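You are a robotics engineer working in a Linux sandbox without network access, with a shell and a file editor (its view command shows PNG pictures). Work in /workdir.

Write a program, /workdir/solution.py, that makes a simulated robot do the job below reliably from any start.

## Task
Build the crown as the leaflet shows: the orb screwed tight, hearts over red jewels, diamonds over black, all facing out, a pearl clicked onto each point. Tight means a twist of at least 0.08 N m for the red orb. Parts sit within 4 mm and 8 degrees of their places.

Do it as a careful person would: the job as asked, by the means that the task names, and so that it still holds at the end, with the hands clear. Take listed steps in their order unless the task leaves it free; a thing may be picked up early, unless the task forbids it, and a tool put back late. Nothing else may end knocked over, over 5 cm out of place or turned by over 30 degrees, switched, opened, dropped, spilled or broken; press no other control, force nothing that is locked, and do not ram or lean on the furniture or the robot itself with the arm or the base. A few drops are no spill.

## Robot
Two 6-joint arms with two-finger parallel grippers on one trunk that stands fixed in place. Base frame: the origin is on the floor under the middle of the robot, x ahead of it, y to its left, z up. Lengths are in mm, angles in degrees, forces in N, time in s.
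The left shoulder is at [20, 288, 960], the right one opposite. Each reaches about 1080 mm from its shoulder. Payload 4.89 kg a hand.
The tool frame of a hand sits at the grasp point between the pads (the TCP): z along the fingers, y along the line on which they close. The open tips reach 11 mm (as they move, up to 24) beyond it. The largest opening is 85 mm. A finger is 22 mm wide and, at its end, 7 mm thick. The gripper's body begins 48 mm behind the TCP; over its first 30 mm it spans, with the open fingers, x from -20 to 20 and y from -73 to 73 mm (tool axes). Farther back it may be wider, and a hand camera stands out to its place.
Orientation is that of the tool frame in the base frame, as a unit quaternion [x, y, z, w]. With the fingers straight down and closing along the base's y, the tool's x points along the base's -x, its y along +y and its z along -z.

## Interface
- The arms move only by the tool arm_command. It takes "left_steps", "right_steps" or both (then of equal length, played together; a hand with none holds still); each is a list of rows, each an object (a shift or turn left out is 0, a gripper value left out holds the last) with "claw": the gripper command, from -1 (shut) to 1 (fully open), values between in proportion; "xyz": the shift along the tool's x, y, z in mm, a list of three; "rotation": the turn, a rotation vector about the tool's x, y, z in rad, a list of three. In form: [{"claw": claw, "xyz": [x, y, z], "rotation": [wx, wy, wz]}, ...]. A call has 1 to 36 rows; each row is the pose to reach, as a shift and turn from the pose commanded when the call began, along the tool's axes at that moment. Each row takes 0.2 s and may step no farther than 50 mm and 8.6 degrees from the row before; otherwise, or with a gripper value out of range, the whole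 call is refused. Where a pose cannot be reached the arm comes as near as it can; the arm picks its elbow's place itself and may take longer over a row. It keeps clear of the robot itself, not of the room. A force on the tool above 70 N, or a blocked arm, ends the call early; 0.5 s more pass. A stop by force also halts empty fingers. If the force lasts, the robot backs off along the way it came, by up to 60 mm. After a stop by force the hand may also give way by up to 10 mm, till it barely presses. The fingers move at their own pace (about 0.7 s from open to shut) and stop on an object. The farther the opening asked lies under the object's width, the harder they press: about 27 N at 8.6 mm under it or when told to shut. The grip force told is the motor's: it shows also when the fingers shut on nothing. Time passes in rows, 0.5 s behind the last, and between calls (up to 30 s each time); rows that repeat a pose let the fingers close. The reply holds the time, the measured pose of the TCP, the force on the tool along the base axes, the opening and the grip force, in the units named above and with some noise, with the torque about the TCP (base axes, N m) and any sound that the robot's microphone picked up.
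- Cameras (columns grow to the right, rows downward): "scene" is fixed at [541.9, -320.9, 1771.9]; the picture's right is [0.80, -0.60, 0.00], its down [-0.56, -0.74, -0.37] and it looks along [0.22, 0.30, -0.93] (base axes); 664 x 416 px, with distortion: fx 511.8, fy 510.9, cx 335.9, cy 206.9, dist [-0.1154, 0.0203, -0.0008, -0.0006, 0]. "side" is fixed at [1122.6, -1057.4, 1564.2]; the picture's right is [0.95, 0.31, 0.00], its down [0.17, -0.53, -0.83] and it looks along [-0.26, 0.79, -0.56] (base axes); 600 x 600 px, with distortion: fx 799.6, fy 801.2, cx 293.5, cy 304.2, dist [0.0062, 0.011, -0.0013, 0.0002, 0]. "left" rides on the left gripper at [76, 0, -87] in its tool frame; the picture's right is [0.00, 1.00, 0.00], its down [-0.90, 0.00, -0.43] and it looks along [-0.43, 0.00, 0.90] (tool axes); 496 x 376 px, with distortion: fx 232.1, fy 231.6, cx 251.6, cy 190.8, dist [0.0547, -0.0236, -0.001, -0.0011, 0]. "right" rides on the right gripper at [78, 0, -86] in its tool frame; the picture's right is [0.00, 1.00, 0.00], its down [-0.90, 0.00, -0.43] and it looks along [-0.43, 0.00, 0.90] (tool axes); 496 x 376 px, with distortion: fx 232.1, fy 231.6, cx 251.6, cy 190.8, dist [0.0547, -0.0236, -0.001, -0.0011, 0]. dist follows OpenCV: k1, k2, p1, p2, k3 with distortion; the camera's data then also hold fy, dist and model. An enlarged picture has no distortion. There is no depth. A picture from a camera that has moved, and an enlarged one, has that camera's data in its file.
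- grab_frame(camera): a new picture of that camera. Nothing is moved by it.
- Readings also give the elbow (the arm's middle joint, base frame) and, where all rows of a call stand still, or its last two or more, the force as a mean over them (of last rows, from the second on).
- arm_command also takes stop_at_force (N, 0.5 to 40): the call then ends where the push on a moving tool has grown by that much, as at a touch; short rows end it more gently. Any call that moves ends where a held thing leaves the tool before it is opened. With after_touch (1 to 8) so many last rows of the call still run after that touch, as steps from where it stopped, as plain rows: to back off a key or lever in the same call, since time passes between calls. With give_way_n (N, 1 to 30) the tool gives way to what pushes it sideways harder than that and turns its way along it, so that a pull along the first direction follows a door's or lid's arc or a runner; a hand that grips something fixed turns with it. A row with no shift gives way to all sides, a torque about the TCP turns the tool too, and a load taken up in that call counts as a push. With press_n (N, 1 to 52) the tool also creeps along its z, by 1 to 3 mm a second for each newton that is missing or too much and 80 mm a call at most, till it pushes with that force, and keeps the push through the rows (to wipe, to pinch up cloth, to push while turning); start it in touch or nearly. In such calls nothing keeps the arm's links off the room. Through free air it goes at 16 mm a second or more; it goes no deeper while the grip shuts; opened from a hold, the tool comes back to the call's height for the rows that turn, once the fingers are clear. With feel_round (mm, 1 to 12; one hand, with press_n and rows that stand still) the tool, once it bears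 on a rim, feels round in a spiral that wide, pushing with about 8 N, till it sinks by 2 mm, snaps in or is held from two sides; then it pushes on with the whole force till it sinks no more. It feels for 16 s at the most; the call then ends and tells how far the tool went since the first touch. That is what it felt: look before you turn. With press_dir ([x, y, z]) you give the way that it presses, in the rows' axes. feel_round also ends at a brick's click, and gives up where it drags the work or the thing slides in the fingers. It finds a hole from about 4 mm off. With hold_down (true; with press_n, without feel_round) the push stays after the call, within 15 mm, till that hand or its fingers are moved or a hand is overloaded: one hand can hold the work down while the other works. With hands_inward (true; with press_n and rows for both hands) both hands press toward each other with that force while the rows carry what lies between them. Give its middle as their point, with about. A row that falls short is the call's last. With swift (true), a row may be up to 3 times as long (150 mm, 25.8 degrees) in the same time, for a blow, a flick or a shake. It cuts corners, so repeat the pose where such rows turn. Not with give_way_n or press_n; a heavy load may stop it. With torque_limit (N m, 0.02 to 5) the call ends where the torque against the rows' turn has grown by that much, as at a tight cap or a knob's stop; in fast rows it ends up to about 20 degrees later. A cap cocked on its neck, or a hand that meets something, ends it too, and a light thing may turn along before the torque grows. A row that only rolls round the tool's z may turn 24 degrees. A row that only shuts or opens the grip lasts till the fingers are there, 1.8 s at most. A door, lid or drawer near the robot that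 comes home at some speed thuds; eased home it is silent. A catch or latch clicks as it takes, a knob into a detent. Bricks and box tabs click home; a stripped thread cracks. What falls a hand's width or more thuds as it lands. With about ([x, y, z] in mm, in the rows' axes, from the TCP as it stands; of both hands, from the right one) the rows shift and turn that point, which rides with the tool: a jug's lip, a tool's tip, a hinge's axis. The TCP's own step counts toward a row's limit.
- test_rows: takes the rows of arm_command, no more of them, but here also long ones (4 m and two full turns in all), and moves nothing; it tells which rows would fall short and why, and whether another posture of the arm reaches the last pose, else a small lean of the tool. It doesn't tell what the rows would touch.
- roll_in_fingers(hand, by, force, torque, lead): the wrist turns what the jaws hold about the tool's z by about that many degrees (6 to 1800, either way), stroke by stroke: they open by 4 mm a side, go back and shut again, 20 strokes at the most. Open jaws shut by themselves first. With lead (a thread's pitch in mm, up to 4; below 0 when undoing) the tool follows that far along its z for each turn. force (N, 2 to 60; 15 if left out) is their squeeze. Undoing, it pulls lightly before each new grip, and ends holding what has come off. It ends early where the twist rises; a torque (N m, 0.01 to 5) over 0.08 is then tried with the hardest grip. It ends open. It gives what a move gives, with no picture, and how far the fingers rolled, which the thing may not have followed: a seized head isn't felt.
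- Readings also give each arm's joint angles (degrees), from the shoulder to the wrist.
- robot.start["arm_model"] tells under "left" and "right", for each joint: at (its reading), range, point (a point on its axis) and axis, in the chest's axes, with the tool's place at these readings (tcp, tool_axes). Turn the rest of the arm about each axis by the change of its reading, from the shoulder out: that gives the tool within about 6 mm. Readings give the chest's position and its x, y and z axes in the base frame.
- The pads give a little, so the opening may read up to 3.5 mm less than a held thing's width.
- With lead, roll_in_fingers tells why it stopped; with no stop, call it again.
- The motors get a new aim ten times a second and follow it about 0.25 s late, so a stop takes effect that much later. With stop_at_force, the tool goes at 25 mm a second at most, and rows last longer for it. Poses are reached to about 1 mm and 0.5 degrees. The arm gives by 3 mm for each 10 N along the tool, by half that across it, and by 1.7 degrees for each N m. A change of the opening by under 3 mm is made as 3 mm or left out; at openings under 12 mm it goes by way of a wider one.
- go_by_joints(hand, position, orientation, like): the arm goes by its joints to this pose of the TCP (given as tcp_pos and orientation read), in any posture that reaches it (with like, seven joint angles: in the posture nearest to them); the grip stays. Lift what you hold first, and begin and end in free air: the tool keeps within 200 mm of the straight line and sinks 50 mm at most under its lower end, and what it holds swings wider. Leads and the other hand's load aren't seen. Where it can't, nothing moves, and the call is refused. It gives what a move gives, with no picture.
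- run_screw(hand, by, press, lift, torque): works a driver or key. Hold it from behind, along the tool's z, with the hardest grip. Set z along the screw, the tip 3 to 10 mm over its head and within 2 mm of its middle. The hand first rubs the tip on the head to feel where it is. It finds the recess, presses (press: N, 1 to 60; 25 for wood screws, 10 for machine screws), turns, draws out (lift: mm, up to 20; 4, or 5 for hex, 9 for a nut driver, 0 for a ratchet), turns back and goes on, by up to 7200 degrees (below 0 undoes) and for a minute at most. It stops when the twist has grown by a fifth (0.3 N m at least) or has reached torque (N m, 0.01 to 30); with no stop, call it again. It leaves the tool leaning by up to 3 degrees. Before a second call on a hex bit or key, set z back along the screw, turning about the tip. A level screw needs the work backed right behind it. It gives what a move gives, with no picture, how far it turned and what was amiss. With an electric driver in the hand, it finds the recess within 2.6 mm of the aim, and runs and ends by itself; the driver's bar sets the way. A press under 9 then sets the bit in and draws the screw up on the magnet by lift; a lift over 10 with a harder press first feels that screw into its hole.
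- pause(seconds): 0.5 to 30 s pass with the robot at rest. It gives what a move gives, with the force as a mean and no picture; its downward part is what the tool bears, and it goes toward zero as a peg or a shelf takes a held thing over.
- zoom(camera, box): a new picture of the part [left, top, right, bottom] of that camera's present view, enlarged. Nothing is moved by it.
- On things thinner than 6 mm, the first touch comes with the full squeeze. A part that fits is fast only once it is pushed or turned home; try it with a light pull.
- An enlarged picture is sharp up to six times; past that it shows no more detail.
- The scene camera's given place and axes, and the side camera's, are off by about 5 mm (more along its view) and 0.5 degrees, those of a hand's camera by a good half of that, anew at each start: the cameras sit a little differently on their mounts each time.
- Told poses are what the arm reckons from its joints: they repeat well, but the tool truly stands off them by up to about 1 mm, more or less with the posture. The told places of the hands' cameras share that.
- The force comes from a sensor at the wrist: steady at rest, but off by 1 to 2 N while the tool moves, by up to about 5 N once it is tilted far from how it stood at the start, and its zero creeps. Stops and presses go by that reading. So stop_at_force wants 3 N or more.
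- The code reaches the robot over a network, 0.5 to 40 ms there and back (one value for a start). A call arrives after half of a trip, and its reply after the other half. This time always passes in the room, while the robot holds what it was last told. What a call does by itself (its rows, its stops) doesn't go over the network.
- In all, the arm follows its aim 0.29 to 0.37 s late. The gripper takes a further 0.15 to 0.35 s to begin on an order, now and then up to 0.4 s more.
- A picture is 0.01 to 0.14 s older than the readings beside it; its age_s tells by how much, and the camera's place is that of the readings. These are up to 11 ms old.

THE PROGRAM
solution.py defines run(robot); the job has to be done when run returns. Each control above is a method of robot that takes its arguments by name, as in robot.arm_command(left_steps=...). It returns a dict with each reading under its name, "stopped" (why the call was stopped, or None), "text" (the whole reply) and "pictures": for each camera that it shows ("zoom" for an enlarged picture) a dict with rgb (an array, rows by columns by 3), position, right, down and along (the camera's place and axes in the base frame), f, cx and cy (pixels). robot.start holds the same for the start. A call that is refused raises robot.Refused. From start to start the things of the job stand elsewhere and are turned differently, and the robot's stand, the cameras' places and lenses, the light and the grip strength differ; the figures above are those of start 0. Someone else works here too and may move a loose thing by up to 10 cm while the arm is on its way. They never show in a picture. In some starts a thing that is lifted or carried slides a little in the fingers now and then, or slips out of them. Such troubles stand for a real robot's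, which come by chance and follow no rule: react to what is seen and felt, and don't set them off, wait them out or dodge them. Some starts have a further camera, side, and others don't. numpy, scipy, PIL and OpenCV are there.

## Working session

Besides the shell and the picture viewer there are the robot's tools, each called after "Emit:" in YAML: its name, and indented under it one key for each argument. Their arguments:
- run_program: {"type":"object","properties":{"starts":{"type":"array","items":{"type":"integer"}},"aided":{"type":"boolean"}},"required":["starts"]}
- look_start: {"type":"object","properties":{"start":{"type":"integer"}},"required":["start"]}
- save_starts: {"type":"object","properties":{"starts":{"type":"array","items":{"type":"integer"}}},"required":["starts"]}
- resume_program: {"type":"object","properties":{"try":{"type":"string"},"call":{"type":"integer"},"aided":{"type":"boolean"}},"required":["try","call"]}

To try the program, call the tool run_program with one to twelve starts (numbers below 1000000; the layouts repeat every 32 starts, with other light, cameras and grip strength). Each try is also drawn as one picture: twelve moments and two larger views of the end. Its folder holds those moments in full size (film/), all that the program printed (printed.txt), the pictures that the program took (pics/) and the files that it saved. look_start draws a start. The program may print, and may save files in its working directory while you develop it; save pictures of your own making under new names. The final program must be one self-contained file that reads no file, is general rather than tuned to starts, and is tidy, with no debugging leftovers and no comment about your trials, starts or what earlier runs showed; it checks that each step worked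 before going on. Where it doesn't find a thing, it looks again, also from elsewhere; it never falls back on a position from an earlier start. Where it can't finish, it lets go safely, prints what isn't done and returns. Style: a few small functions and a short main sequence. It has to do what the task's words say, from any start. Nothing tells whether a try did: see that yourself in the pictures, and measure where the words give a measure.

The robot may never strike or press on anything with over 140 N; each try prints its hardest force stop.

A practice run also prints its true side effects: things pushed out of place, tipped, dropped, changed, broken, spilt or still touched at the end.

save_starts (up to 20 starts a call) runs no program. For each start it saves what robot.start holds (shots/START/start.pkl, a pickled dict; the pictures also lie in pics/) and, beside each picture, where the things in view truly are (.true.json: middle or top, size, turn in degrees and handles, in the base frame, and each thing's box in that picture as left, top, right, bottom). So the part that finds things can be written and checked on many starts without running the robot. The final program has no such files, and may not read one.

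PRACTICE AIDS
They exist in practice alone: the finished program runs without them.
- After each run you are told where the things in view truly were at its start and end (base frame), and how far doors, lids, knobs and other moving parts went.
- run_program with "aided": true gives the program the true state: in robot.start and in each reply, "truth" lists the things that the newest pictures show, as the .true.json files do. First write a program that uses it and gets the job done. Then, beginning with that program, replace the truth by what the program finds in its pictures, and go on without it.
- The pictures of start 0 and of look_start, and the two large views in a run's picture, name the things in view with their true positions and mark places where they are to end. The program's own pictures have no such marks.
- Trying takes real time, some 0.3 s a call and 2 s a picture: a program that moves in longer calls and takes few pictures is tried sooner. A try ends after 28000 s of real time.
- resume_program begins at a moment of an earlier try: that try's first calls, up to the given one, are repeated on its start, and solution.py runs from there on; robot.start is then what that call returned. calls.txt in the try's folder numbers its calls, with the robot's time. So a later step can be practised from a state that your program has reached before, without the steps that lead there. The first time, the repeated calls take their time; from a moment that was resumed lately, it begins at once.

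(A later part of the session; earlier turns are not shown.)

```bash
cd /workdir && ls && wc -l src/*.py && cat src/a_geometry.py src/b_parts.py src/c_arm.py
```

```text
b1.pkl
b2.pkl
b2.py
b3.pkl
b3.py
b4.py
build.py
bundle.py
cal_run.py
calset.pkl
calv.py
dev.py
e1.py
e2.py
e3.py
e4.py
e5.py
e6.py
e7.py
ed.py
ev.py
harness.py
heldset.pkl
kin.py
lg.py
lib.py
m0.txt
m1.txt
mk.py
mock.py
model.py
mont.py
p.py
pics
rect.py
res.py
runs
shots
sl.py
solution.py
src
st1.py
st2.py
st3.py
st4.py
start0
study.py
study2.py
t2.py
t3.py
t4.py
t5.py
t6.py
t7.py
t8.py
t_hb.py
t_pin.py
t_se.py
t_survey.py
t_sz.py
t_wing.py
tb.py
tg.py
tg2.py
tg3.py
th.py
th2.py
th3.py
th4.py
tq.py
truth.py
tv.py
tw.py
v
v_st.py
vf.py
x1.py
   89 src/a_geometry.py
  140 src/b_parts.py
   99 src/c_arm.py
  168 src/d_sight.py
   97 src/e_hand.py
  284 src/f_find.py
  167 src/g_bench.py
  141 src/h_plan.py
  275 src/i_steps.py
 1460 total
"""Builds the costume crown: the orb, three hearts, three diamonds, six pearls.

Lengths are in mm and angles in degrees. A pose is a 4x4 matrix in the base frame.
"""
import collections
import contextlib
import copy
import functools
import itertools

import cv2
import numpy as np
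from scipy.ndimage import gaussian_filter1d, maximum_filter1d
from scipy.spatial import ConvexHull, cKDTree
from scipy.spatial.transform import Rotation

TABLE = 740.0


class Trouble(Exception):
    """A step did not work out; the bench is looked over again before the next try."""


# ---------------------------------------------------------------- poses

def shift(x=0.0, y=0.0, z=0.0):
    pose = np.eye(4)
    pose[:3, 3] = x, y, z
    return pose


def spin(rotvec):
    pose = np.eye(4)
    pose[:3, :3] = Rotation.from_rotvec(rotvec, degrees=True).as_matrix()
    return pose


def yaw(angle):
    return spin([0, 0, angle])


def pitch(angle):
    return spin([0, angle, 0])


def raised(pose, height):
    return shift(z=height) @ pose


def carry(pose, points):
    return np.asarray(points, float) @ pose[:3, :3].T + pose[:3, 3]


def place(pose):
    return pose[:3, 3]


def rotvec(pose):
    return Rotation.from_matrix(pose[:3, :3]).as_rotvec(degrees=True)


def azimuth(vector):
    return np.degrees(np.arctan2(vector[1], vector[0]))


def lean(pose):
    """The angle between the pose's z and the vertical."""
    return np.degrees(np.arccos(np.clip(pose[2, 2], -1, 1)))


def levelled(pose, height=0.0):
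    """The pose set upright at this height over the table."""
    return shift(*place(pose)[:2], TABLE + height) @ yaw(azimuth(pose[:3, 0]))


def differs(pose, other, distance, angle):
    return norm(place(pose) - place(other)) > distance or norm(rotvec(inv(other) @ pose)) > angle


def wrap(angle, period=360):
    return (angle + period / 2) % period - period / 2


def pointing(heading, tilt):
    """Fingers down, then tilted toward heading; with tilt > 0 the camera is on the lower side."""
    return yaw(heading) @ pitch(180 - tilt)


inv, norm = np.linalg.inv, np.linalg.norm


# ---------------------------------------------------------------- the parts, as sets of convex pieces

def box(xs, ys, zs):
    return np.array(list(itertools.product(xs, ys, zs)), float)


def lathe(*rings, count=36):
    """A body of revolution round z through the given (radius, height) rings."""
    a = np.linspace(0, 2 * np.pi, count, endpoint=False)
    return np.vstack([np.c_[r * np.cos(a), r * np.sin(a), np.full(count, z)] for r, z in rings])


def sphere(radius):
    return lathe(*[(radius * np.sin(a), radius * np.cos(a)) for a in np.linspace(0, np.pi, 31)], count=60)


def plate(levels):
    """Slabs of a point's plate, 4 thick, between the given (half width, height) levels."""
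    return [np.vstack([box([-2, 2], [-w, w], [z]) for w, z in pair]) for pair in zip(levels, levels[1:])]


def tab():
    return [box([-2, 2], [-8, 8], [-TAB, 0])]


def finial(top):
    return [lathe((3.6, top - 11.3), (5.5, top - 8.2), (5.5, top - 6.5)), lathe((2.5, top - 6.5), (2.5, top - 0.6), (1.9, top))]


KIT = {"orb": 1, "heart": 3, "diamond": 3, "pearl": 6}
RIM, SLOT_RADIUS, WASHER, STUD = 46.0, 76.0, 63.5, 72.5
TAB, PIN, BLOCK_SEAT, BLOCK_PITCH = 20.0, 6.5, 27.0, 70.0
HEIGHT = {"heart": 84.5, "diamond": 62.5}      # from a point's shoulder to the top of its pin
PROFILE = {"heart": [(32.8, 0), (32.8, 5.8), (19.2, 22), (9.6, 46.7), (3.6, 73.2)],
           "diamond": [(32.8, 0), (32.8, 5.8), (19.2, 15), (8.9, 34.8), (3.6, 51.2)]}
RADIUS = {"orb": 14.9, "pearl": 9.0}
FOOT = {"orb": 23.8, "pearl": 11.0}            # from a ball's middle to the underside of its gold foot
FOOT_RADIUS = {"orb": 12.0, "pearl": 7.0}
LYING = {"orb": 82.5, "pearl": 79.0}           # how far a ball's axis leans when it lies on its side

# Origins: a point's shoulder (x out of its face), a ball's middle, and the table under the band
# (x toward a red jewel) or under a block (x the way its points face).
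SHAPES = {
    "heart": tab() + plate(PROFILE["heart"]) + finial(HEIGHT["heart"]),
    "diamond": tab() + plate(PROFILE["diamond"]) + finial(HEIGHT["diamond"]),
    "orb": [sphere(RADIUS["orb"]), lathe((11.8, -FOOT["orb"]), (11.8, -13))],
    "pearl": [sphere(RADIUS["pearl"]), lathe((6.5, -FOOT["pearl"]), (7.1, -6))],
    "band": [lathe((91, 0), (91, 16), (86, 18), (86, RIM)), lathe((60, RIM - 12), (13, WASHER), (3, STUD))],
    "block": [box([-105, 105], [-36, 36], [0, 7])]
             + [box([x - 8, x + 8], [-30, 30], [7, 27]) for x in (-BLOCK_PITCH, 0, BLOCK_PITCH)],
}


def band_top():
    """The faces of the band that look up: the rim, the slots' housings and the washer."""
    rim = [np.vstack([carry(yaw(a), [[82.9, 0, RIM], [86.1, 0, RIM]]) for a in (start, start + 6)])
           for start in range(0, 360, 6)]
    housings = [carry(yaw(a), box([69.5, 83.4], [-11.5, 11.5], [RIM])) for a in range(0, 360, 60)]
    return rim + housings + [lathe((12.9, WASHER))]


def point_top(kind):
    """The faces of a point that look up: the plate's two narrow edges and the finial."""
    levels = PROFILE[kind][1:]
    return [np.vstack([box([-2, 2], [side * w], [z]) for w, z in pair])
            for pair in zip(levels, levels[1:]) for side in (1, -1)] + finial(HEIGHT[kind])


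# What the cameras look for: pieces with their materials.
MODELS = {
    "heart": [(piece, "gold") for piece in SHAPES["heart"][1:]],
    "diamond": [(piece, "gold") for piece in SHAPES["diamond"][1:]],
    "whole heart": [(piece, "gold") for piece in SHAPES["heart"]],
    "whole diamond": [(piece, "gold") for piece in SHAPES["diamond"]],
    "held heart": [(piece, "gold") for piece in point_top("heart")],
    "held diamond": [(piece, "gold") for piece in point_top("diamond")],
    "orb": list(zip(SHAPES["orb"], ("glossy red", "gold"))),
    "pearl": list(zip(SHAPES["pearl"], ("white", "gold"))),
    "band": [(piece, "gold") for piece in band_top()],
    "block": [(piece, "wood") for piece in SHAPES["block"]],
    "pads": [(box([11], [44.25 * side, 49.35 * side], [-26.35, 7.9]), "pad") for side in (1, -1)],
}


def top_surface(pieces, step):
    """Points on the upper side of a shape, on a grid of the given step."""
    cloud = []
    for piece in pieces:
        faces = ConvexHull(piece).equations
        low, high = piece.min(0), piece.max(0)
        grid = box(*[np.linspace(low[i], high[i], int((high[i] - low[i]) / step) + 2) for i in (0, 1)], [0])
        upper = faces[faces[:, 2] > 1e-6]
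        grid[:, 2] = (-(grid @ upper[:, :3].T + upper[:, 3]) / upper[:, 2]).min(1)
        cloud.append(grid[(grid @ faces[:, :3].T + faces[:, 3]).max(1) < 0.1])
    return np.vstack(cloud + [piece[::max(1, len(piece) // 80)] for piece in pieces])


CLOUDS = {kind: top_surface(pieces, 6 if kind in ("band", "block") else 3) for kind, pieces in SHAPES.items()}


class Thing:
    """Something on the table, or riding on its parent: a hand, a block, the band or a point."""

    def __init__(self, kind, pose, parent=None):
        self.kind, self.parent, self.pose = kind, parent, pose
        self.seen = False  # by a hand's camera, where it is now
        self.spot = place(pose)  # where the last look over the table showed it

    @property
    def pose(self):
        return self.parent.pose @ self.local if self.parent else self.local

    @pose.setter
    def pose(self, pose):
        self.local = inv(self.parent.pose) @ pose if self.parent else pose

    def attach(self, parent):
        self.parent, self.pose = parent, self.pose

    def rides_on(self, other):
        return self is other or (self.parent is not None and self.parent.rides_on(other))

    def cloud(self):
        return carry(self.pose, CLOUDS[self.kind])


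def flat(heading):
    """A point lying on its back, with its tip toward the heading."""
    return yaw(heading) @ pitch(90) @ yaw(180)


def collar(kind):
    return np.array([0, 0, HEIGHT[kind] - PIN - 1])


def slot_pose(band, index):
    """Where a point's shoulder belongs; the even slots are over red jewels."""
    return band @ yaw(60 * index) @ shift(SLOT_RADIUS, 0, RIM)


# ---------------------------------------------------------------- reach and clearance

UPPER_ARM, FOREARM, WRIST_SIDE, WRIST_LINK, HAND_LENGTH = 425.0, 392.0, 134.0, 100.0, 242.0
STRETCH_LIMIT, ROLL_LIMIT, PARK_HEIGHT = 809.0, 168.0, 1100.0


def shoulder(side):
    return np.array([60.0, 420.0 * side, 960.0])


def posture(side, pose):
    """How far the arm is stretched, the last joint's angle, and points along wrist and forearm."""
    wrist = place(pose) - HAND_LENGTH * pose[:3, 2] - shoulder(side)
    heading = np.arctan2(wrist[1], wrist[0]) + side * np.arcsin(min(1, WRIST_SIDE / norm(wrist[:2])))
    across = np.array([-np.sin(heading), np.cos(heading), 0])
    link = np.cross(pose[:3, 2], across)
    knuckle = wrist - WRIST_LINK * link / norm(link)
    end = knuckle + side * WRIST_SIDE * across
    stretch = norm(end)
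    along = (stretch ** 2 + UPPER_ARM ** 2 - FOREARM ** 2) / (2 * stretch)
    elbow = (along * end + np.sqrt(max(0, UPPER_ARM ** 2 - along ** 2)) * np.cross(end, across)) / stretch
    links = np.vstack([wrist, np.linspace(knuckle, end, 3), np.linspace(end, elbow, 7)[1:4]])
    return stretch, np.degrees(np.arctan2(-across @ pose[:3, 0], across @ pose[:3, 1])), links + shoulder(side)


def ease(side, *poses):
    """What is left of the arm's reach and roll at the worst of these poses; below 0 is out of reach."""
    states = [posture(side, pose) for pose in poses]
    return min(min(STRETCH_LIMIT - stretch, ROLL_LIMIT - abs(roll)) for stretch, roll, _ in states)


def fingertip(opening):
    """How far the fingertips stand beyond the TCP; the fingers swing on links 57.5 long."""
    return np.sqrt(57.5 ** 2 - (opening / 2 - 5.7) ** 2) - 33


def hand_boxes(opening):
    """Low and high corners of boxes round the hand's +y half, in the tool frame."""
    half, tip = opening / 2, fingertip(opening)
    return np.array([
        [[-11, half, tip - 38], [11, half + 7.5, tip]],
        [[-8, half, tip - 38], [8, half + 13, tip - 6]],
        [[-14, 0, -32], [14, half + 38, tip - 38]],
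        [[-17, 0, -52], [17, 52 + opening / 3, -32]],
        [[-20, 0, -92], [20, 64 + opening / 9, -52]],
        [[-38, 0, -250], [38, 38, -92]],
        [[-56, 0, -125], [-30, 20, -76]],
        [[38, 0, -120], [98, 17, -77]]])


@functools.cache
def hand_pieces(opening):
    return [box(*zip(low, high)) * [1, side, 1] for low, high in hand_boxes(opening) for side in (1, -1)]


def clearance(side, pose, opening, cloud):
    """The least distance from hand and arm to the cloud of obstacles."""
    near = carry(inv(pose), cloud[norm(cloud - carry(pose, [0, 0, -90]), axis=1) < 180])
    near[:, 1] = abs(near[:, 1])
    gap = 50.0
    for low, high in hand_boxes(opening):
        outside = np.maximum(low - near, near - high)
        gap = (norm(np.maximum(outside, 0), axis=1) + np.minimum(outside[:, [0, 2]].max(1), 0)
               * (outside[:, 1] < 0)).min(initial=gap)
    links = posture(side, pose)[2]
    tall = cloud[cloud[:, 2] > links[:, 2].min() - 110]
    return min([gap] + [norm(tall - link, axis=1).min(initial=200) - 60 for link in links])


def headroom(pose, opening):
    """The height of the hand's lowest corner over the table."""
    return carry(pose, np.vstack(hand_pieces(opening)))[:, 2].min() - TABLE


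def attitude(pose):
    """The tool's tilt from straight down, as a rotation vector, and its heading."""
    axis = np.cross([0, 0, -1], pose[:3, 2])
    tilt = axis * (180 - lean(pose)) / max(norm(axis), 1e-9)
    return tilt, azimuth(-(spin(-tilt) @ pose)[:3, 0])


def between(side, start, goal, step=45.0):
    """Rows from start to goal that set off and arrive gently, rolling the way that the wrist can."""
    (tilt, heading), (goal_tilt, goal_heading) = attitude(start), attitude(goal)
    roll = posture(side, goal)[1] - posture(side, start)[1]
    turn, way = roll + wrap(goal_heading - heading - roll), place(goal) - place(start)
    count = int(1.6 * max(norm(way) / step, (abs(turn) + norm(goal_tilt - tilt)) / 8.4)) + 1
    return [shift(*(place(start) + part * way)) @ spin(tilt + part * (goal_tilt - tilt)) @ pointing(heading + part * turn, 0)
            for part in (1 - np.cos(np.linspace(0, np.pi, count + 1)[1:])) / 2]


def within_reach(side, pose):
    """The pose, drawn toward the shoulder as far as the arm needs."""
    inward = (shoulder(side) - place(pose)) * [1, 1, 0]
    while posture(side, pose)[0] > STRETCH_LIMIT:
        pose = shift(*(3 * inward / norm(inward))) @ pose
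    return pose
```

```bash
cd /workdir && cat src/d_sight.py src/e_hand.py
```

```text
# ---------------------------------------------------------------- pictures

# For each material the bounds of green / red, of blue / green and of the brightness.
MATERIALS = {
    "cloth": ((1.08, 9), (0.45, 1.0), (15, 300)),
    "gold": ((0.3, 9), (0, 0.38), (15, 300)),
    "wood": ((0.45, 0.85), (0, 0.7), (25, 300)),
    "red": ((0, 0.45), (0.45, 9), (25, 300)),
    "glossy red": ((0, 0.8), (0.45, 9), (25, 300)),
    "white": ((0.78, 1.1), (0.68, 1.2), (75, 300)),
    "pale": ((0.72, 1.1), (0.62, 1.2), (45, 300)),
    "pad": ((0.78, 1.1), (0.68, 1.2), (45, 300)),
}


def likeness(rgb, material):
    """How much these colours are those of the material, from 0 to 1."""
    red, green, blue = np.moveaxis(rgb + 4, -1, 0)
    result = 1.0
    for value, (low, high), soft in zip((green / red, blue / green, rgb.max(-1)), MATERIALS[material], (0.1, 0.14, 20)):
        result = result * np.clip(np.minimum(value - low if low else soft, high - value) / soft + 0.5, 0, 1)
    return result


class Picture:
    def __init__(self, data):
        self.rgb = cv2.GaussianBlur(data["rgb"].astype(np.float32), (0, 0), 0.6)
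        self.view = shift(*data["position"])
        self.view[:3, :3] = np.transpose([data["right"], data["down"], data["along"]])
        self.focal, self.middle = np.array([data["f"], data.get("fy", data["f"])]), np.array([data["cx"], data["cy"]])
        self.distortion = data.get("dist", np.zeros(5))
        self.hidden = np.zeros(self.rgb.shape[:2], np.uint8)

    def project(self, points):
        seen = (points - place(self.view)) @ self.view[:3, :3]
        flat = np.clip(seen[..., :2] / np.maximum(seen[..., 2:], 1), -1.3, 1.3)
        square = (flat ** 2).sum(-1, keepdims=True)
        k1, k2, p1, p2, _ = self.distortion
        bent = flat * (1 + k1 * square + k2 * square ** 2 + 2 * flat @ [[p2], [p1]]) + square * [p2, p1]
        return bent * self.focal + self.middle

    def sample(self, pixels):
        """The colours at a table of pixel places; black outside the picture."""
        return cv2.remap(self.rgb, pixels.astype(np.float32), None, cv2.INTER_LINEAR)

    def shows(self, points, material):
        """For each of a table of points, how much it looks like the material."""
        return likeness(self.sample(self.project(np.array(points, ndmin=3))), material)

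    def hide(self, pose, pieces, margin=3):
        """Marks the pixels that these pieces cover as telling nothing about other things."""
        for piece in pieces:
            hull = cv2.convexHull(self.project(carry(pose, piece)).round().astype(np.int32))
            cv2.polylines(cv2.fillConvexPoly(self.hidden, hull, 1), [hull], True, 1, 2 * margin)

    def covers(self, pixels):
        return cv2.remap(self.hidden, np.array(pixels, np.float32, ndmin=3), None, cv2.INTER_NEAREST) > 0


class Map:
    """A picture redrawn as a map of the level at some height over the table."""

    def __init__(self, picture, height, middle=(770, 0), extent=(500, 750), step=2.0):
        xs, ys = [np.arange(m - e, m + e, step) for m, e in zip(middle, extent)]
        self.points = np.stack(np.meshgrid(xs, ys, [TABLE + height], indexing="ij"), -1)[:, :, 0]
        self.rgb, self.step = picture.sample(picture.project(self.points)), step

    def mask(self, material):
        return likeness(self.rgb, material).astype(np.float32)

    def mean(self, material, zone, size, angle=0):
        """For each place, the material's share of the zone(x, y) laid there at this angle."""
        span = np.arange(-(size // self.step), size // self.step + 1) * self.step
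        grid = carry(yaw(-angle), box(span, span, [0])).reshape(len(span), len(span), 3)
        kernel = zone(grid[..., 0], grid[..., 1]).astype(np.float32)
        return cv2.filter2D(self.mask(material), -1, kernel / kernel.sum(), borderType=cv2.BORDER_CONSTANT)

    def ring(self, material, inner, outer):
        return self.mean(material, lambda x, y: (inner <= np.hypot(x, y)) & (np.hypot(x, y) <= outer), outer)

    def peaks(self, score, least, spacing):
        """The cells of the highest scores, best first."""
        score, found = score.copy(), []
        while score.max() > least:
            found.append(np.unravel_index(score.argmax(), score.shape))
            score[norm(self.points - self.points[found[-1]], axis=-1) < spacing] = 0
        return found


def outline(picture, pose, pieces):
    """Points round the pieces' joint outline: their places on the thing, outward directions and piece numbers."""
    hulls, samples = [], []
    for number, piece in enumerate(pieces):
        pixels = picture.project(carry(pose, piece))
        ring = cv2.convexHull(pixels.astype(np.float32), returnPoints=False)[:, 0]
        sides = pixels[np.roll(ring, -1)] - pixels[ring]
        lengths = norm(sides, axis=1)
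        outward = sides[:, ::-1] * [1, -1] / np.maximum(lengths, 1e-9)[:, None]
        hulls.append((outward, (pixels[ring] * outward).sum(1)))
        along = np.interp(np.arange(1, lengths.sum(), 3), np.r_[0, lengths.cumsum()], np.arange(len(ring) + 1))
        side, part = along.astype(int), along[:, None] % 1
        points = piece[ring[side]] * (1 - part) + piece[np.roll(ring, -1)[side]] * part
        samples.append(np.c_[points, outward[side], np.full(len(side), number)])
    samples = np.vstack(samples)
    beyond = picture.project(carry(pose, samples[:, :3])) + samples[:, 3:5]
    keep = ((beyond > 5) & (beyond < np.array(picture.rgb.shape[1::-1]) - 5)).all(1)
    keep &= ~picture.covers(beyond)[0]
    for outward, offsets in hulls:
        keep &= (beyond @ outward.T - offsets).max(1) > 0
    return samples[keep, :3], samples[keep, 3:5], samples[keep, 5].astype(int)


OFFSETS = np.arange(-45, 45.1, 0.5)


def edges_across(picture, pixels, outward, materials, depth):
    """For each outline point and each of OFFSETS: how well an edge there suits the border of its material.

    The colours on the two sides of an edge are taken depth steps away from it.
    """
    strips = picture.sample(pixels[:, None] + OFFSETS[:, None] * outward[:, None])
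    change = norm(gaussian_filter1d(strips, 2, axis=1, order=1), axis=-1)
    body = np.zeros_like(change)
    for material in set(materials):
        rows = materials == material
        body[rows] = likeness(strips[rows], material) * strips[rows].max(-1)
    inner, outer = np.roll(body, depth, axis=1), np.roll(body, -depth, axis=1)
    suits = np.clip(2 * (inner - outer) / (inner + outer + 20), 0, 1)
    peak = (change >= np.roll(change, 1, axis=1)) & (change > np.roll(change, -1, axis=1))
    foremost = change / (maximum_filter1d(change, 2 * depth, axis=1) + 0.01)
    return peak * foremost * change ** 2 / (change ** 2 + 1.5) * (0.1 + 0.9 * suits)


def settle(picture, model, moved, step):
    """Draws the outline of the model at the pose moved(step) onto the edges near it."""
    pieces, materials = zip(*model)
    depth = int(np.clip(2 * picture.focal[0] / norm(place(moved(step)) - place(picture.view)), 5, 16))
    for blurs in ((14, 10, 7, 5), (5, 3.5, 2.5, 1.8), (1.8, 1.4, 1.1, 1.0)):
        points, outward, numbers = outline(picture, moved(step), pieces)
        if len(points) < 20:
            return 0.0, step
        pixels = picture.project(carry(moved(step), points))
        slopes = np.array([((picture.project(carry(moved(step + nudge), points)) - pixels) * outward).sum(1)
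                           for nudge in 0.01 * np.eye(6)]).T / 0.01
        edges, change = edges_across(picture, pixels, outward, np.array(materials)[numbers], depth), np.zeros(6)
        for blur in np.repeat(blurs, 5):
            pull = edges * np.exp(-0.5 * ((OFFSETS - (slopes @ change)[:, None]) / blur) ** 2)
            weight = 0.3 / blur ** 2 / (pull.sum(1) + 0.3)
            change = np.linalg.solve((slopes.T * (weight * pull.sum(1))) @ slopes + np.eye(6),
                                     slopes.T @ (weight * (pull @ OFFSETS)) - step)
        step = step + change
    return pull.max(1).mean(), step


def fit(picture, pose, model, spread, pivot=(0, 0, 0), tries=8):
    """The pose near the given one that best lays the model's outline on edges, and the share that lies on them.

    spread tells how unsure the given pose is: along its axes, and about them through the pivot.
    """
    def moved(step):
        return pose @ shift(*(pivot + step[:3] * spread[:3])) @ spin(step[3:] * spread[3:]) @ inv(shift(*pivot))

    starts = np.r_[np.zeros((1, 6)), np.random.default_rng(0).normal(size=(tries - 1, 6))]
    share, step = max((settle(picture, model, moved, start) for start in starts),
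                      key=lambda result: result[0] - 0.002 * result[1] @ result[1])
    return moved(step), share


# ---------------------------------------------------------------- a hand

class Hand:
    def __init__(self, robot, name):
        self.robot, self.name, self.side = robot, name, 1 if name == "left" else -1
        self.held, self.clicked = None, False
        self.read(robot.start)
        self.aim = self.pose
        self.lens = Picture(robot.start["pictures"][name])
        self.mount = inv(self.pose) @ self.lens.view

    def read(self, reply):
        self.pose = shift(*reply[self.name + "_tcp_pos"])
        self.pose[:3, :3] = Rotation.from_quat(reply[self.name + "_orientation"]).as_matrix()
        self.width, self.clicked = reply[self.name + "_width"], self.clicked or "snap" in reply["text"]
        self.force, self.torque = np.array(reply[self.name + "_force"]), np.array(reply[self.name + "_wrist_torque"])

    def rides_on(self, other):
        return self is other

    def follow(self, poses, opening=None, **limits):
        """Runs through the poses; tells whether one of the limits ended the run."""
        claw = {} if opening is None else {"claw": opening / 42.5 - 1}
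        for first in range(0, len(poses), 21):
            steps = [inv(self.aim) @ pose for pose in poses[first:first + 21]]
            rows = [{"xyz": place(s).tolist(), "rotation": np.radians(rotvec(s)).tolist(), **claw} for s in steps]
            reply = self.robot.arm_command(**{self.name + "_steps": rows}, **limits)
            self.read(reply)
            if reply["stopped"] or "out of reach" in reply["text"]:
                self.aim = self.pose
                if limits and reply["stopped"] and "left the tool" not in reply["stopped"]:
                    return True
                raise Trouble(f"the {self.name} hand was stopped: {reply['stopped'] or 'out of reach'}")
            self.aim = poses[first + len(steps) - 1]
        return False

    def move(self, goal, step=30.0, **limits):
        return self.follow(between(self.side, self.aim, goal, step) + [goal], **limits)

    def grip(self, opening):
        self.follow([self.aim], opening)

    def feel(self, force):
        """Pushes straight down, feeling round in a small spiral till the held part finds its hole."""
        self.read(self.robot.arm_command(**{self.name + "_steps": [{}, {}]}, press_n=force, feel_round=3,
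                                         press_dir=(-self.aim[2, :3]).tolist()))
        self.aim = self.pose

    def gap(self, pose, opening, obstacles):
        """How near the hand at this pose comes to the obstacles (a tree of points), with its load, were that to slide down."""
        gap = clearance(self.side, pose, opening, obstacles.data)
        if self.held:
            load = carry(pose @ self.held.local, CLOUDS[self.held.kind][::5])
            sag = 35 if self.held.kind in HEIGHT else 0
            gap = min(gap, obstacles.query(np.vstack([load - [0, 0, part * sag] for part in (0, 0.33, 0.67, 1)]))[0].min())
        return gap

    def travel(self, goal, cloud, opening=None):
        """Goes to the goal by the lowest way that is well clear of the cloud."""
        obstacles, width = cKDTree(cloud), max(self.width, opening or 0)
        ends = [(end, min(self.gap(end, width, obstacles), 25)) for end in (self.aim, goal)]
        for (wanted, growth), lift in itertools.product(((22, 0.15), (10, 0.04)), range(0, 301, 30)):
            corners = [self.aim] + [raised(end, np.clip(PARK_HEIGHT - end[2, 3], 0, lift)) for end, _ in ends] + [goal]
            way = [within_reach(self.side, pose) for a, b in zip(corners, corners[1:]) for pose in between(self.side, a, b)]
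            if all(self.gap(pose, width, obstacles)
                   > min(wanted, *[gap - 3 + growth * norm(place(pose) - place(end)) for end, gap in ends]) for pose in way):
                self.follow(way + way[-1:], opening)
                self.aim = self.pose
                return
        raise Trouble(f"there is no free way for the {self.name} hand")

    def park(self, cloud):
        home = shift(380, 500 * self.side, PARK_HEIGHT) @ pointing(0, 0)
        if norm(place(home) - place(self.pose)) > 5:
            self.travel(home, cloud)

    def look(self, points, margin):
        """An enlarged picture of these points and of some mm round them."""
        self.lens.view = self.pose @ self.mount
        pixels = self.lens.project(np.vstack([np.add(points, corner) for corner in margin * np.r_[np.eye(3), -np.eye(3)]]))
        size = self.lens.rgb.shape[1::-1]
        low, high = np.clip(pixels.min(0), 0, size), np.clip(pixels.max(0), 0, size)
        if (high - low).min() < 10:
            raise Trouble(f"the {self.name} camera is looking elsewhere")
        reply = self.robot.zoom(camera=self.name, box=np.r_[low, high].round().astype(int).tolist())
        picture = Picture(reply["pictures"]["zoom"])
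        picture.view = self.lens.view
        return picture

    def calibrate(self):
        """Finds how the camera really sits, from where it sees the open fingers."""
        picture = self.look(carry(self.pose, np.vstack([piece for piece, _ in MODELS["pads"]])), 8)
        seen, share = fit(picture, self.pose, MODELS["pads"], (3, 3, 3, 0.3, 0.3, 0.3), tries=20)
        if share > 0.3:
            self.mount = inv(seen) @ picture.view
```

```bash
cd /workdir && cat src/f_find.py
```

```text
# ---------------------------------------------------------------- finding things

KIT_SPREAD = 560.0  # what lies farther from the band belongs to another kit


def spot_things(picture):
    """The band, the blocks and the loose balls, roughly, from a picture of the table."""
    def off_block(x, y):
        return np.maximum(abs(x) - 105, abs(y) - 36)

    things, level = [], Map(picture, RIM)
    for cell in level.peaks(level.ring("red", 16, 50) * level.ring("gold", 72, 90), 0.05, 2000):
        things.append(Thing("band", shift(*level.points[cell][:2], TABLE)))
    for kind, material, height, shine in (("orb", "red", RADIUS["orb"], 0), ("pearl", "white", FOOT["pearl"], 1.6)):
        level, size = Map(picture, height), RADIUS[kind]
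        score = level.ring(material, 0, 0.7 * size) - 2 * level.ring(material, size + 4, size + 9)
        score *= level.ring("cloth", size + 3, size + 10)
        score *= cv2.GaussianBlur(level.rgb[..., 2], (0, 0), 1.5) > shine * cv2.GaussianBlur(level.rgb[..., 2], (0, 0), 7)
        things += [Thing(kind, shift(*level.points[cell])) for cell in level.peaks(score, 0.35, 2 * size)]
    level, angles = Map(picture, 10, step=3.0), range(0, 180, 4)
    scores = np.array([level.mean("wood", lambda x, y: off_block(x, y) < 0, 130, angle)
                       * level.mean("cloth", lambda x, y: abs(off_block(x, y) - 8) < 6, 130, angle) for angle in angles])
    for cell in level.peaks(scores.max(0), 0.58, 90)[:2]:
        things.append(Thing("block", shift(*level.points[cell][:2], TABLE) @ yaw(angles[scores.argmax(0)[cell]])))
    return [thing for thing in things if norm(place(thing.pose) - place(things[0].pose)) < KIT_SPREAD]


def spot_stray(picture, earlier, kind, things):
    """A few guesses at the pose of a part that has come to lie somewhere since the earlier picture."""
    def outline_zone(x, y):
        widths, heights = zip((8, -TAB), (8, -0.1), *PROFILE[kind], (4, HEIGHT[kind]))
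        return abs(y) < np.interp(x, heights, widths, -1, -1)

    changes = copy.deepcopy(picture)
    hide_alike(changes, kind, things)
    changes.rgb *= ((norm(picture.rgb - earlier.rgb, axis=-1) > 20) & (changes.hidden == 0))[..., None]
    level = Map(changes, 6)
    if kind in RADIUS:
        scores = {0: level.ring("pale" if kind == "pearl" else "red", 0, RADIUS[kind])}
    else:
        scores = {angle: level.mean("gold", outline_zone, 90, angle) for angle in range(0, 360, 10)}
    guesses = []
    for angle in sorted(scores, key=lambda angle: -scores[angle].max()):
        pose = shift(*level.points.reshape(-1, 3)[scores[angle].argmax()]) @ (flat(angle) if kind in HEIGHT else yaw(0))
        if scores[angle].max() > 0.15 and all(differs(pose, guess, 100, 25) for guess in guesses):
            guesses.append(pose)
    return guesses[:3]


def hide_alike(picture, kind, things):
    """Hides the known things that could be taken for a part of this kind."""
    for thing in things:
        if thing.kind == kind or thing.kind in HEIGHT and kind in HEIGHT:
            picture.hide(thing.pose, SHAPES[thing.kind])
        elif thing.kind == "band" and kind in HEIGHT:
            picture.hide(thing.pose, band_top(), 2)


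def walls(table):
    """A cloud along the far edges of the table, where a wall may stand."""
    corners = cv2.boxPoints(cv2.minAreaRect(table[:, :2].astype(np.float32)))
    cloud = []
    for a, b in zip(corners, np.roll(corners, 1, axis=0)):
        if abs(azimuth((a + b) / 2 - corners.mean(0))) < 72:
            cloud += [[*spot, TABLE + height] for spot in np.linspace(1.5 * a - 0.5 * b, 1.5 * b - 0.5 * a, 60)
                      for height in range(0, 750, 50) if norm(spot) < 1300]
    return np.reshape(cloud, (-1, 3))


def spot_clutter(picture, things):
    """A cloud over whatever else stands on the table, and the places where the cloth lies open."""
    level = Map(picture, 0, step=4.0)
    cloth = cv2.morphologyEx((level.mask("cloth") > 0.3).astype(np.uint8), cv2.MORPH_OPEN, np.ones((3, 3)))
    table = cv2.fillConvexPoly(np.zeros_like(cloth), cv2.convexHull(cv2.findNonZero(cloth)), 1)
    known = np.zeros(picture.rgb.shape[:2], np.uint8)
    for thing in things:
        hull = cv2.convexHull(picture.project(thing.cloud()).round().astype(np.int32))
        cv2.polylines(cv2.fillConvexPoly(known, hull, 1), [hull], True, 1, 10)
    known = cv2.remap(known, picture.project(level.points).astype(np.float32), None, cv2.INTER_NEAREST)
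    other = cv2.morphologyEx((1 - cloth) * (1 - known), cv2.MORPH_OPEN, np.ones((3, 3)))
    heights = np.minimum(25 + 2 * level.step * cv2.distanceTransform(other, cv2.DIST_L2, 3), 265)
    inside = (other * cv2.erode(table, np.ones((5, 5))))[::2, ::2] > 0
    room = level.step * cv2.distanceTransform(cloth, cv2.DIST_L2, 3)
    clutter = (level.points + heights[..., None] * [0, 0, 1])[::2, ::2][inside]
    return np.r_[clutter, walls(level.points[table > 0])], level.points[::5, ::5][room[::5, ::5] > 50]


def settle_on(picture, thing, spread, least, pivot=(0, 0, 0), tries=8, model=None):
    """Corrects the thing's pose from the picture, or raises Trouble if it is not there."""
    pose, share = fit(picture, thing.pose, model or MODELS[thing.kind], spread, pivot, tries)
    if share < least:
        thing.seen = False
        raise Trouble(f"the {thing.kind} is not where it was expected")
    thing.pose = pose


def find_band(hand, band, riders, spread):
    """Corrects the band's pose; the riders are the things that stand on it or are held before it."""
    picture = hand.look(carry(band.pose, lathe((88, RIM), (88, 22))), 5 + 2 * spread)
    picture.hide(hand.pose, hand_pieces(hand.width)[:10])
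    band.pose = levelled(band.pose)
    if spread > 3:
        settle_on(picture, band, (spread, spread, 1, 0.2, 0.2, 0.5), 0.15, (0, 0, RIM), tries=12)
        frame = np.r_[box([71], np.linspace(-10, 10, 5), [RIM]), box([73.5, 76.5, 79.5], [-10.4, 10.4], [RIM])]
        turns = np.arange(-30, 30)
        marks = np.array([np.vstack([carry(band.pose @ yaw(turn + a), frame) for a in range(0, 360, 60)]) for turn in turns])
        bright = (picture.shows(marks, "gold") * picture.sample(picture.project(marks)).max(-1)).mean(1)
        band.pose = band.pose @ yaw(turns[bright.argmax()])
    for thing in riders:
        picture.hide(thing.pose, SHAPES[thing.kind])
    settle_on(picture, band, (2, 2, 1, 0.2, 0.2, 3), 0.35, (0, 0, RIM), tries=4)
    return picture


def read_jewels(picture, band):
    """Turns the band's frame so that its x points at a red jewel."""
    votes = 0
    for index in range(6):
        jewel = slot_pose(band.pose, index) @ shift(12, 0, -16)
        sight = carry(inv(jewel), place(picture.view))
        if sight[0] > 0.15 * norm(sight):
            votes += (-1) ** index * (2 * picture.shows(carry(jewel, box([0], [-2, 0, 2], [-2, 0, 2])), "red").mean() - 1)
    if abs(votes) < 0.4:
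        raise Trouble("the jewels cannot be told apart")
    band.pose = band.pose @ yaw(0 if votes > 0 else 60)


def shows_back(picture, pose):
    """Whether the side of a point that its x leaves is plain gold, without an emblem."""
    return picture.shows(carry(pose, box([3], [-3, 0, 3], [11, 14, 17])), "gold").mean() > 0.5


def read_block(picture, block):
    """The points that stand in the block: their outlines tell their kind, their emblems the way they face."""
    points = []
    for x in (-BLOCK_PITCH, 0, BLOCK_PITCH):
        seat = block.pose @ shift(x, 0, BLOCK_SEAT)
        seat = seat @ yaw(0 if carry(inv(seat), place(picture.view))[0] > 0 else 180)
        fits = {kind: fit(picture, seat, MODELS[kind], (1.5, 1.5, 0.5, 1, 1, 1), tries=2) for kind in HEIGHT}
        kind = max(fits, key=lambda kind: fits[kind][1])
        pose, share = fits[kind]
        if share > 0.3:
            points.append(Thing(kind, seat @ yaw(180 * shows_back(picture, pose)), block))
    return points


def find_ball(hand, ball):
    """Corrects the pose of a loose ball; one that neither stands nor lies on the table is taken to be upside down."""
    kind, picture = ball.kind, hand.look(place(ball.pose), 42)
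    size, material = RADIUS[kind], MODELS[kind][0][1]
    picture.hide(hand.pose, hand_pieces(hand.width)[:4], 0)
    level = Map(picture, place(ball.pose)[2] - TABLE, place(ball.pose)[:2], (45, 45), 1.0)
    cells = level.peaks(level.ring(material, 0, size) - level.ring(material, size + 3, size + 8), 0.4, 20)
    rough = min([level.points[cell] for cell in cells], key=lambda p: norm(p - place(ball.pose)), default=place(ball.pose))
    middle, roundness = fit(picture, shift(*rough), MODELS[kind][:1], (4, 4, 8, 1, 1, 1), tries=6)
    sight = place(middle) - place(picture.view)

    def resting(height):
        return shift(*(place(picture.view) + sight * (TABLE + height - picture.view[2, 3]) / sight[2]))

    fits = [fit(picture, resting(FOOT[kind]), MODELS[kind], (1.5, 1.5, 0.7, 0.1, 0.1, 0.1), tries=2)]
    fits += [fit(picture, resting(size) @ yaw(a) @ pitch(LYING[kind]), MODELS[kind], (0.7, 1.5, 1.5, 10, 0.5, 0.1), tries=1)
             for a in range(0, 360, 20)]
    pose, share = max(fits, key=lambda result: result[1] + 0.04 * result[0][:3, 2] @ ball.pose[:3, 2])
    if roundness > 0.45 and (share < 0.35 or middle[2, 3] > TABLE + FOOT[kind] + 3 and share < 0.6):
        pose = shift(*place(middle)) @ pitch(180)
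    elif share < 0.35:
        raise Trouble(f"the {kind} is not where it was expected")
    ball.pose = pose


def find_point(hand, point, least=0.25):
    """Corrects the pose of a point that stands in a slot or lies about; returns the picture."""
    picture = hand.look(carry(point.pose, np.vstack(SHAPES[point.kind])), 10)
    if point.parent:
        settle_on(picture, point, (2, 2, 1, 1.5, 1.5, 2), least)
    else:
        picture.hide(hand.pose, hand_pieces(hand.width)[:4])
        settle_on(picture, point, (2, 2, 2, 2, 3, 3), least, (0, 0, 25), model=MODELS["whole " + point.kind])
    point.seen = True
    return picture


def find_fallen(hand, point, guesses, things):
    """Settles the pose of a fallen point, which may lie flat or lean on something."""
    picture = hand.look(carry(point.pose, [0, 0, 25]), 85)
    hide_alike(picture, point.kind, things)
    point.pose, share = max((fit(picture, raised(guess, height), MODELS["whole " + point.kind], (6, 5, 5, 5, 10, 10), (0, 0, 25))
                             for guess in guesses for height in (0, 25)), key=lambda result: result[1])
    if share < 0.4:
        raise Trouble(f"the fallen {point.kind} cannot be made out")


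def find_pin(hand, point):
    """Corrects the pose of a mounted point, and with it the band's, from over its pin."""
    top = (0, 0, HEIGHT[point.kind] - PIN)
    before, band = carry(point.pose, top), point.parent
    picture = hand.look(before, 24)
    picture.hide(hand.pose, hand_pieces(hand.width)[:4])
    picture.hide(hand.held.pose, SHAPES["pearl"])
    seen = Thing(point.kind, levelled(point.pose, RIM))
    band.seen = False
    settle_on(picture, seen, (3, 3, 0.3, 1, 1, 1.5), 0.3, top, 12)
    band.pose = shift(*(carry(seen.pose, top) - before)[:2]) @ band.pose
    band.seen = True


def likely_slides(picture, point):
    """A few guesses at how a point has slid and turned between the pads, by where its collar and its wings show."""
    (wing, wing_top), top = PROFILE[point.kind][1], HEIGHT[point.kind] - PIN
    ring, steps = lathe((1, 0), count=12), np.array([1.2, 3, 6, 10])
    gold = np.r_[ring * 4.4 + [0, 0, top], box([0], np.r_[wing - steps, steps - wing], [wing_top + 1])]
    bare = np.r_[ring[abs(ring[:, 0]) > 0.6] * 6.6 + [0, 0, top - 1], box([0], np.r_[wing + steps, -steps - wing], [wing_top / 2])]
    spread = np.ones((1, int(1.5 * picture.focal[0] / 100) * 2 + 1))
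    wide, plain = cv2.dilate(likeness(picture.rgb, "gold"), spread), likeness(picture.rgb, "gold")
    slides, options = box([0], np.arange(-18, 19), np.arange(-44, 20, 2)), []
    for turn in np.arange(-60, 61, 1.5):
        turned = shift(z=25) @ spin([turn, 0, 0]) @ shift(z=-25)
        marks = np.r_[gold, bare]
        pixels = picture.project(carry(point.pose, carry(turned, marks) + slides[:, None])).astype(np.float32)
        seen = np.where(marks[:, 2] > 20, *[cv2.remap(mask, pixels, None, cv2.INTER_LINEAR) for mask in (plain, wide)])
        scores = seen @ np.r_[np.ones(len(gold)), -np.ones(len(bare))] - 0.01 * (norm(slides, axis=1) + abs(turn))
        options.append((scores.max(), shift(*slides[scores.argmax()]) @ turned))
    guesses = []
    for _, slide in sorted(options, key=lambda option: -option[0]):
        if all(differs(slide, guess, 100, 5) for guess in guesses):
            guesses.append(slide)
    return guesses[:3]


def wing_ends(picture, pose, kind):
    """How well the gold along a held point's edge ends where this pose says that it does."""
    pixels = picture.project(carry(pose, np.vstack(SHAPES[kind]) * [0, 1, 1]))
    ends, steps = pixels[[pixels[:, 1].argmin(), pixels[:, 1].argmax()]], np.linspace(-2, 2, 21)
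    strips = ends[:, None] + 0.025 * steps[:, None] * (ends[::-1] - ends)[:, None]
    return (likeness(picture.sample(strips), "gold") * steps * np.exp(-steps ** 2 / 2)).mean()


def find_held_ball(hand):
    """The pads keep a ball midway between them, but it may slide along them and turn about them."""
    ball, model = hand.held, MODELS[hand.held.kind]
    ball.local = shift(y=-ball.local[1, 3]) @ ball.local
    picture = hand.look(place(ball.pose), FOOT[ball.kind] + 16)
    picture.hide(hand.pose, hand_pieces(hand.width - 2)[:2], 4)
    square = yaw(azimuth(ball.local[1, :3]) - 90)
    unmoved = fit(picture, ball.pose @ square, model, (0.3, 0.2, 0.3, 0.5, 1, 0.1), tries=1)[1]
    pose = fit(picture, ball.pose @ square, model[:1], (2.5, 0.2, 2.5, 0.1, 0.1, 0.1), tries=6)[0]
    pose, share = fit(picture, pose, model, (0.1, 0.1, 0.1, 1, 12, 0.1), tries=8)
    if share > max(0.35, unmoved + 0.15):
        ball.pose = pose @ inv(square)


def find_hanging_point(hand):
    """A point that is pinched by its collar shows its face to the camera, and may swing and spin."""
    point = hand.held
    picture = hand.look(carry(point.pose, np.vstack(SHAPES[point.kind])), 20)
    picture.hide(hand.pose, hand_pieces(hand.width)[:4])
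    settle_on(picture, point, (1.5, 1, 1.5, 2, 8, 5), 0.35, collar(point.kind), 20, MODELS["whole " + point.kind])


def find_held_point(hand):
    """The pads keep the plate flat, with or without its raised emblem between them, but it may slide."""
    point = hand.held
    point.pose = point.pose @ shift(inv(point.local)[0, 3] - np.clip(hand.width / 2 - 2, 0, 1))
    picture = hand.look(carry(point.pose, np.vstack(SHAPES[point.kind])), 16)
    fits = [fit(picture, point.pose @ slide, MODELS["held " + point.kind], (0.3, 1.5, 3, 2, 0.4, 0.6), (0, 0, 25), 3)
            for slide in [np.eye(4)] + likely_slides(picture, point)]
    pose, share = fits[np.argmax([share + 0.03 * (rank < 2) for rank, (_, share) in enumerate(fits)])]
    if share < 0.4:
        raise Trouble(f"the {point.kind} in the fingers cannot be made out")
    pivot = shift(*collar(point.kind))
    swings = {turn: pose @ pivot @ spin([turn, 0, 0]) @ inv(pivot) for turn in np.arange(-12, 12.1, 0.2)}
    point.pose = swings[max(swings, key=lambda turn: wing_ends(picture, swings[turn], point.kind) - abs(turn) / 1200)]


def find_held(hand):
    if hand.held.kind in RADIUS:
        find_held_ball(hand)
    elif abs(hand.held.local[1, 0]) > 0.8:
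        find_held_point(hand)
    else:
        find_hanging_point(hand)
```

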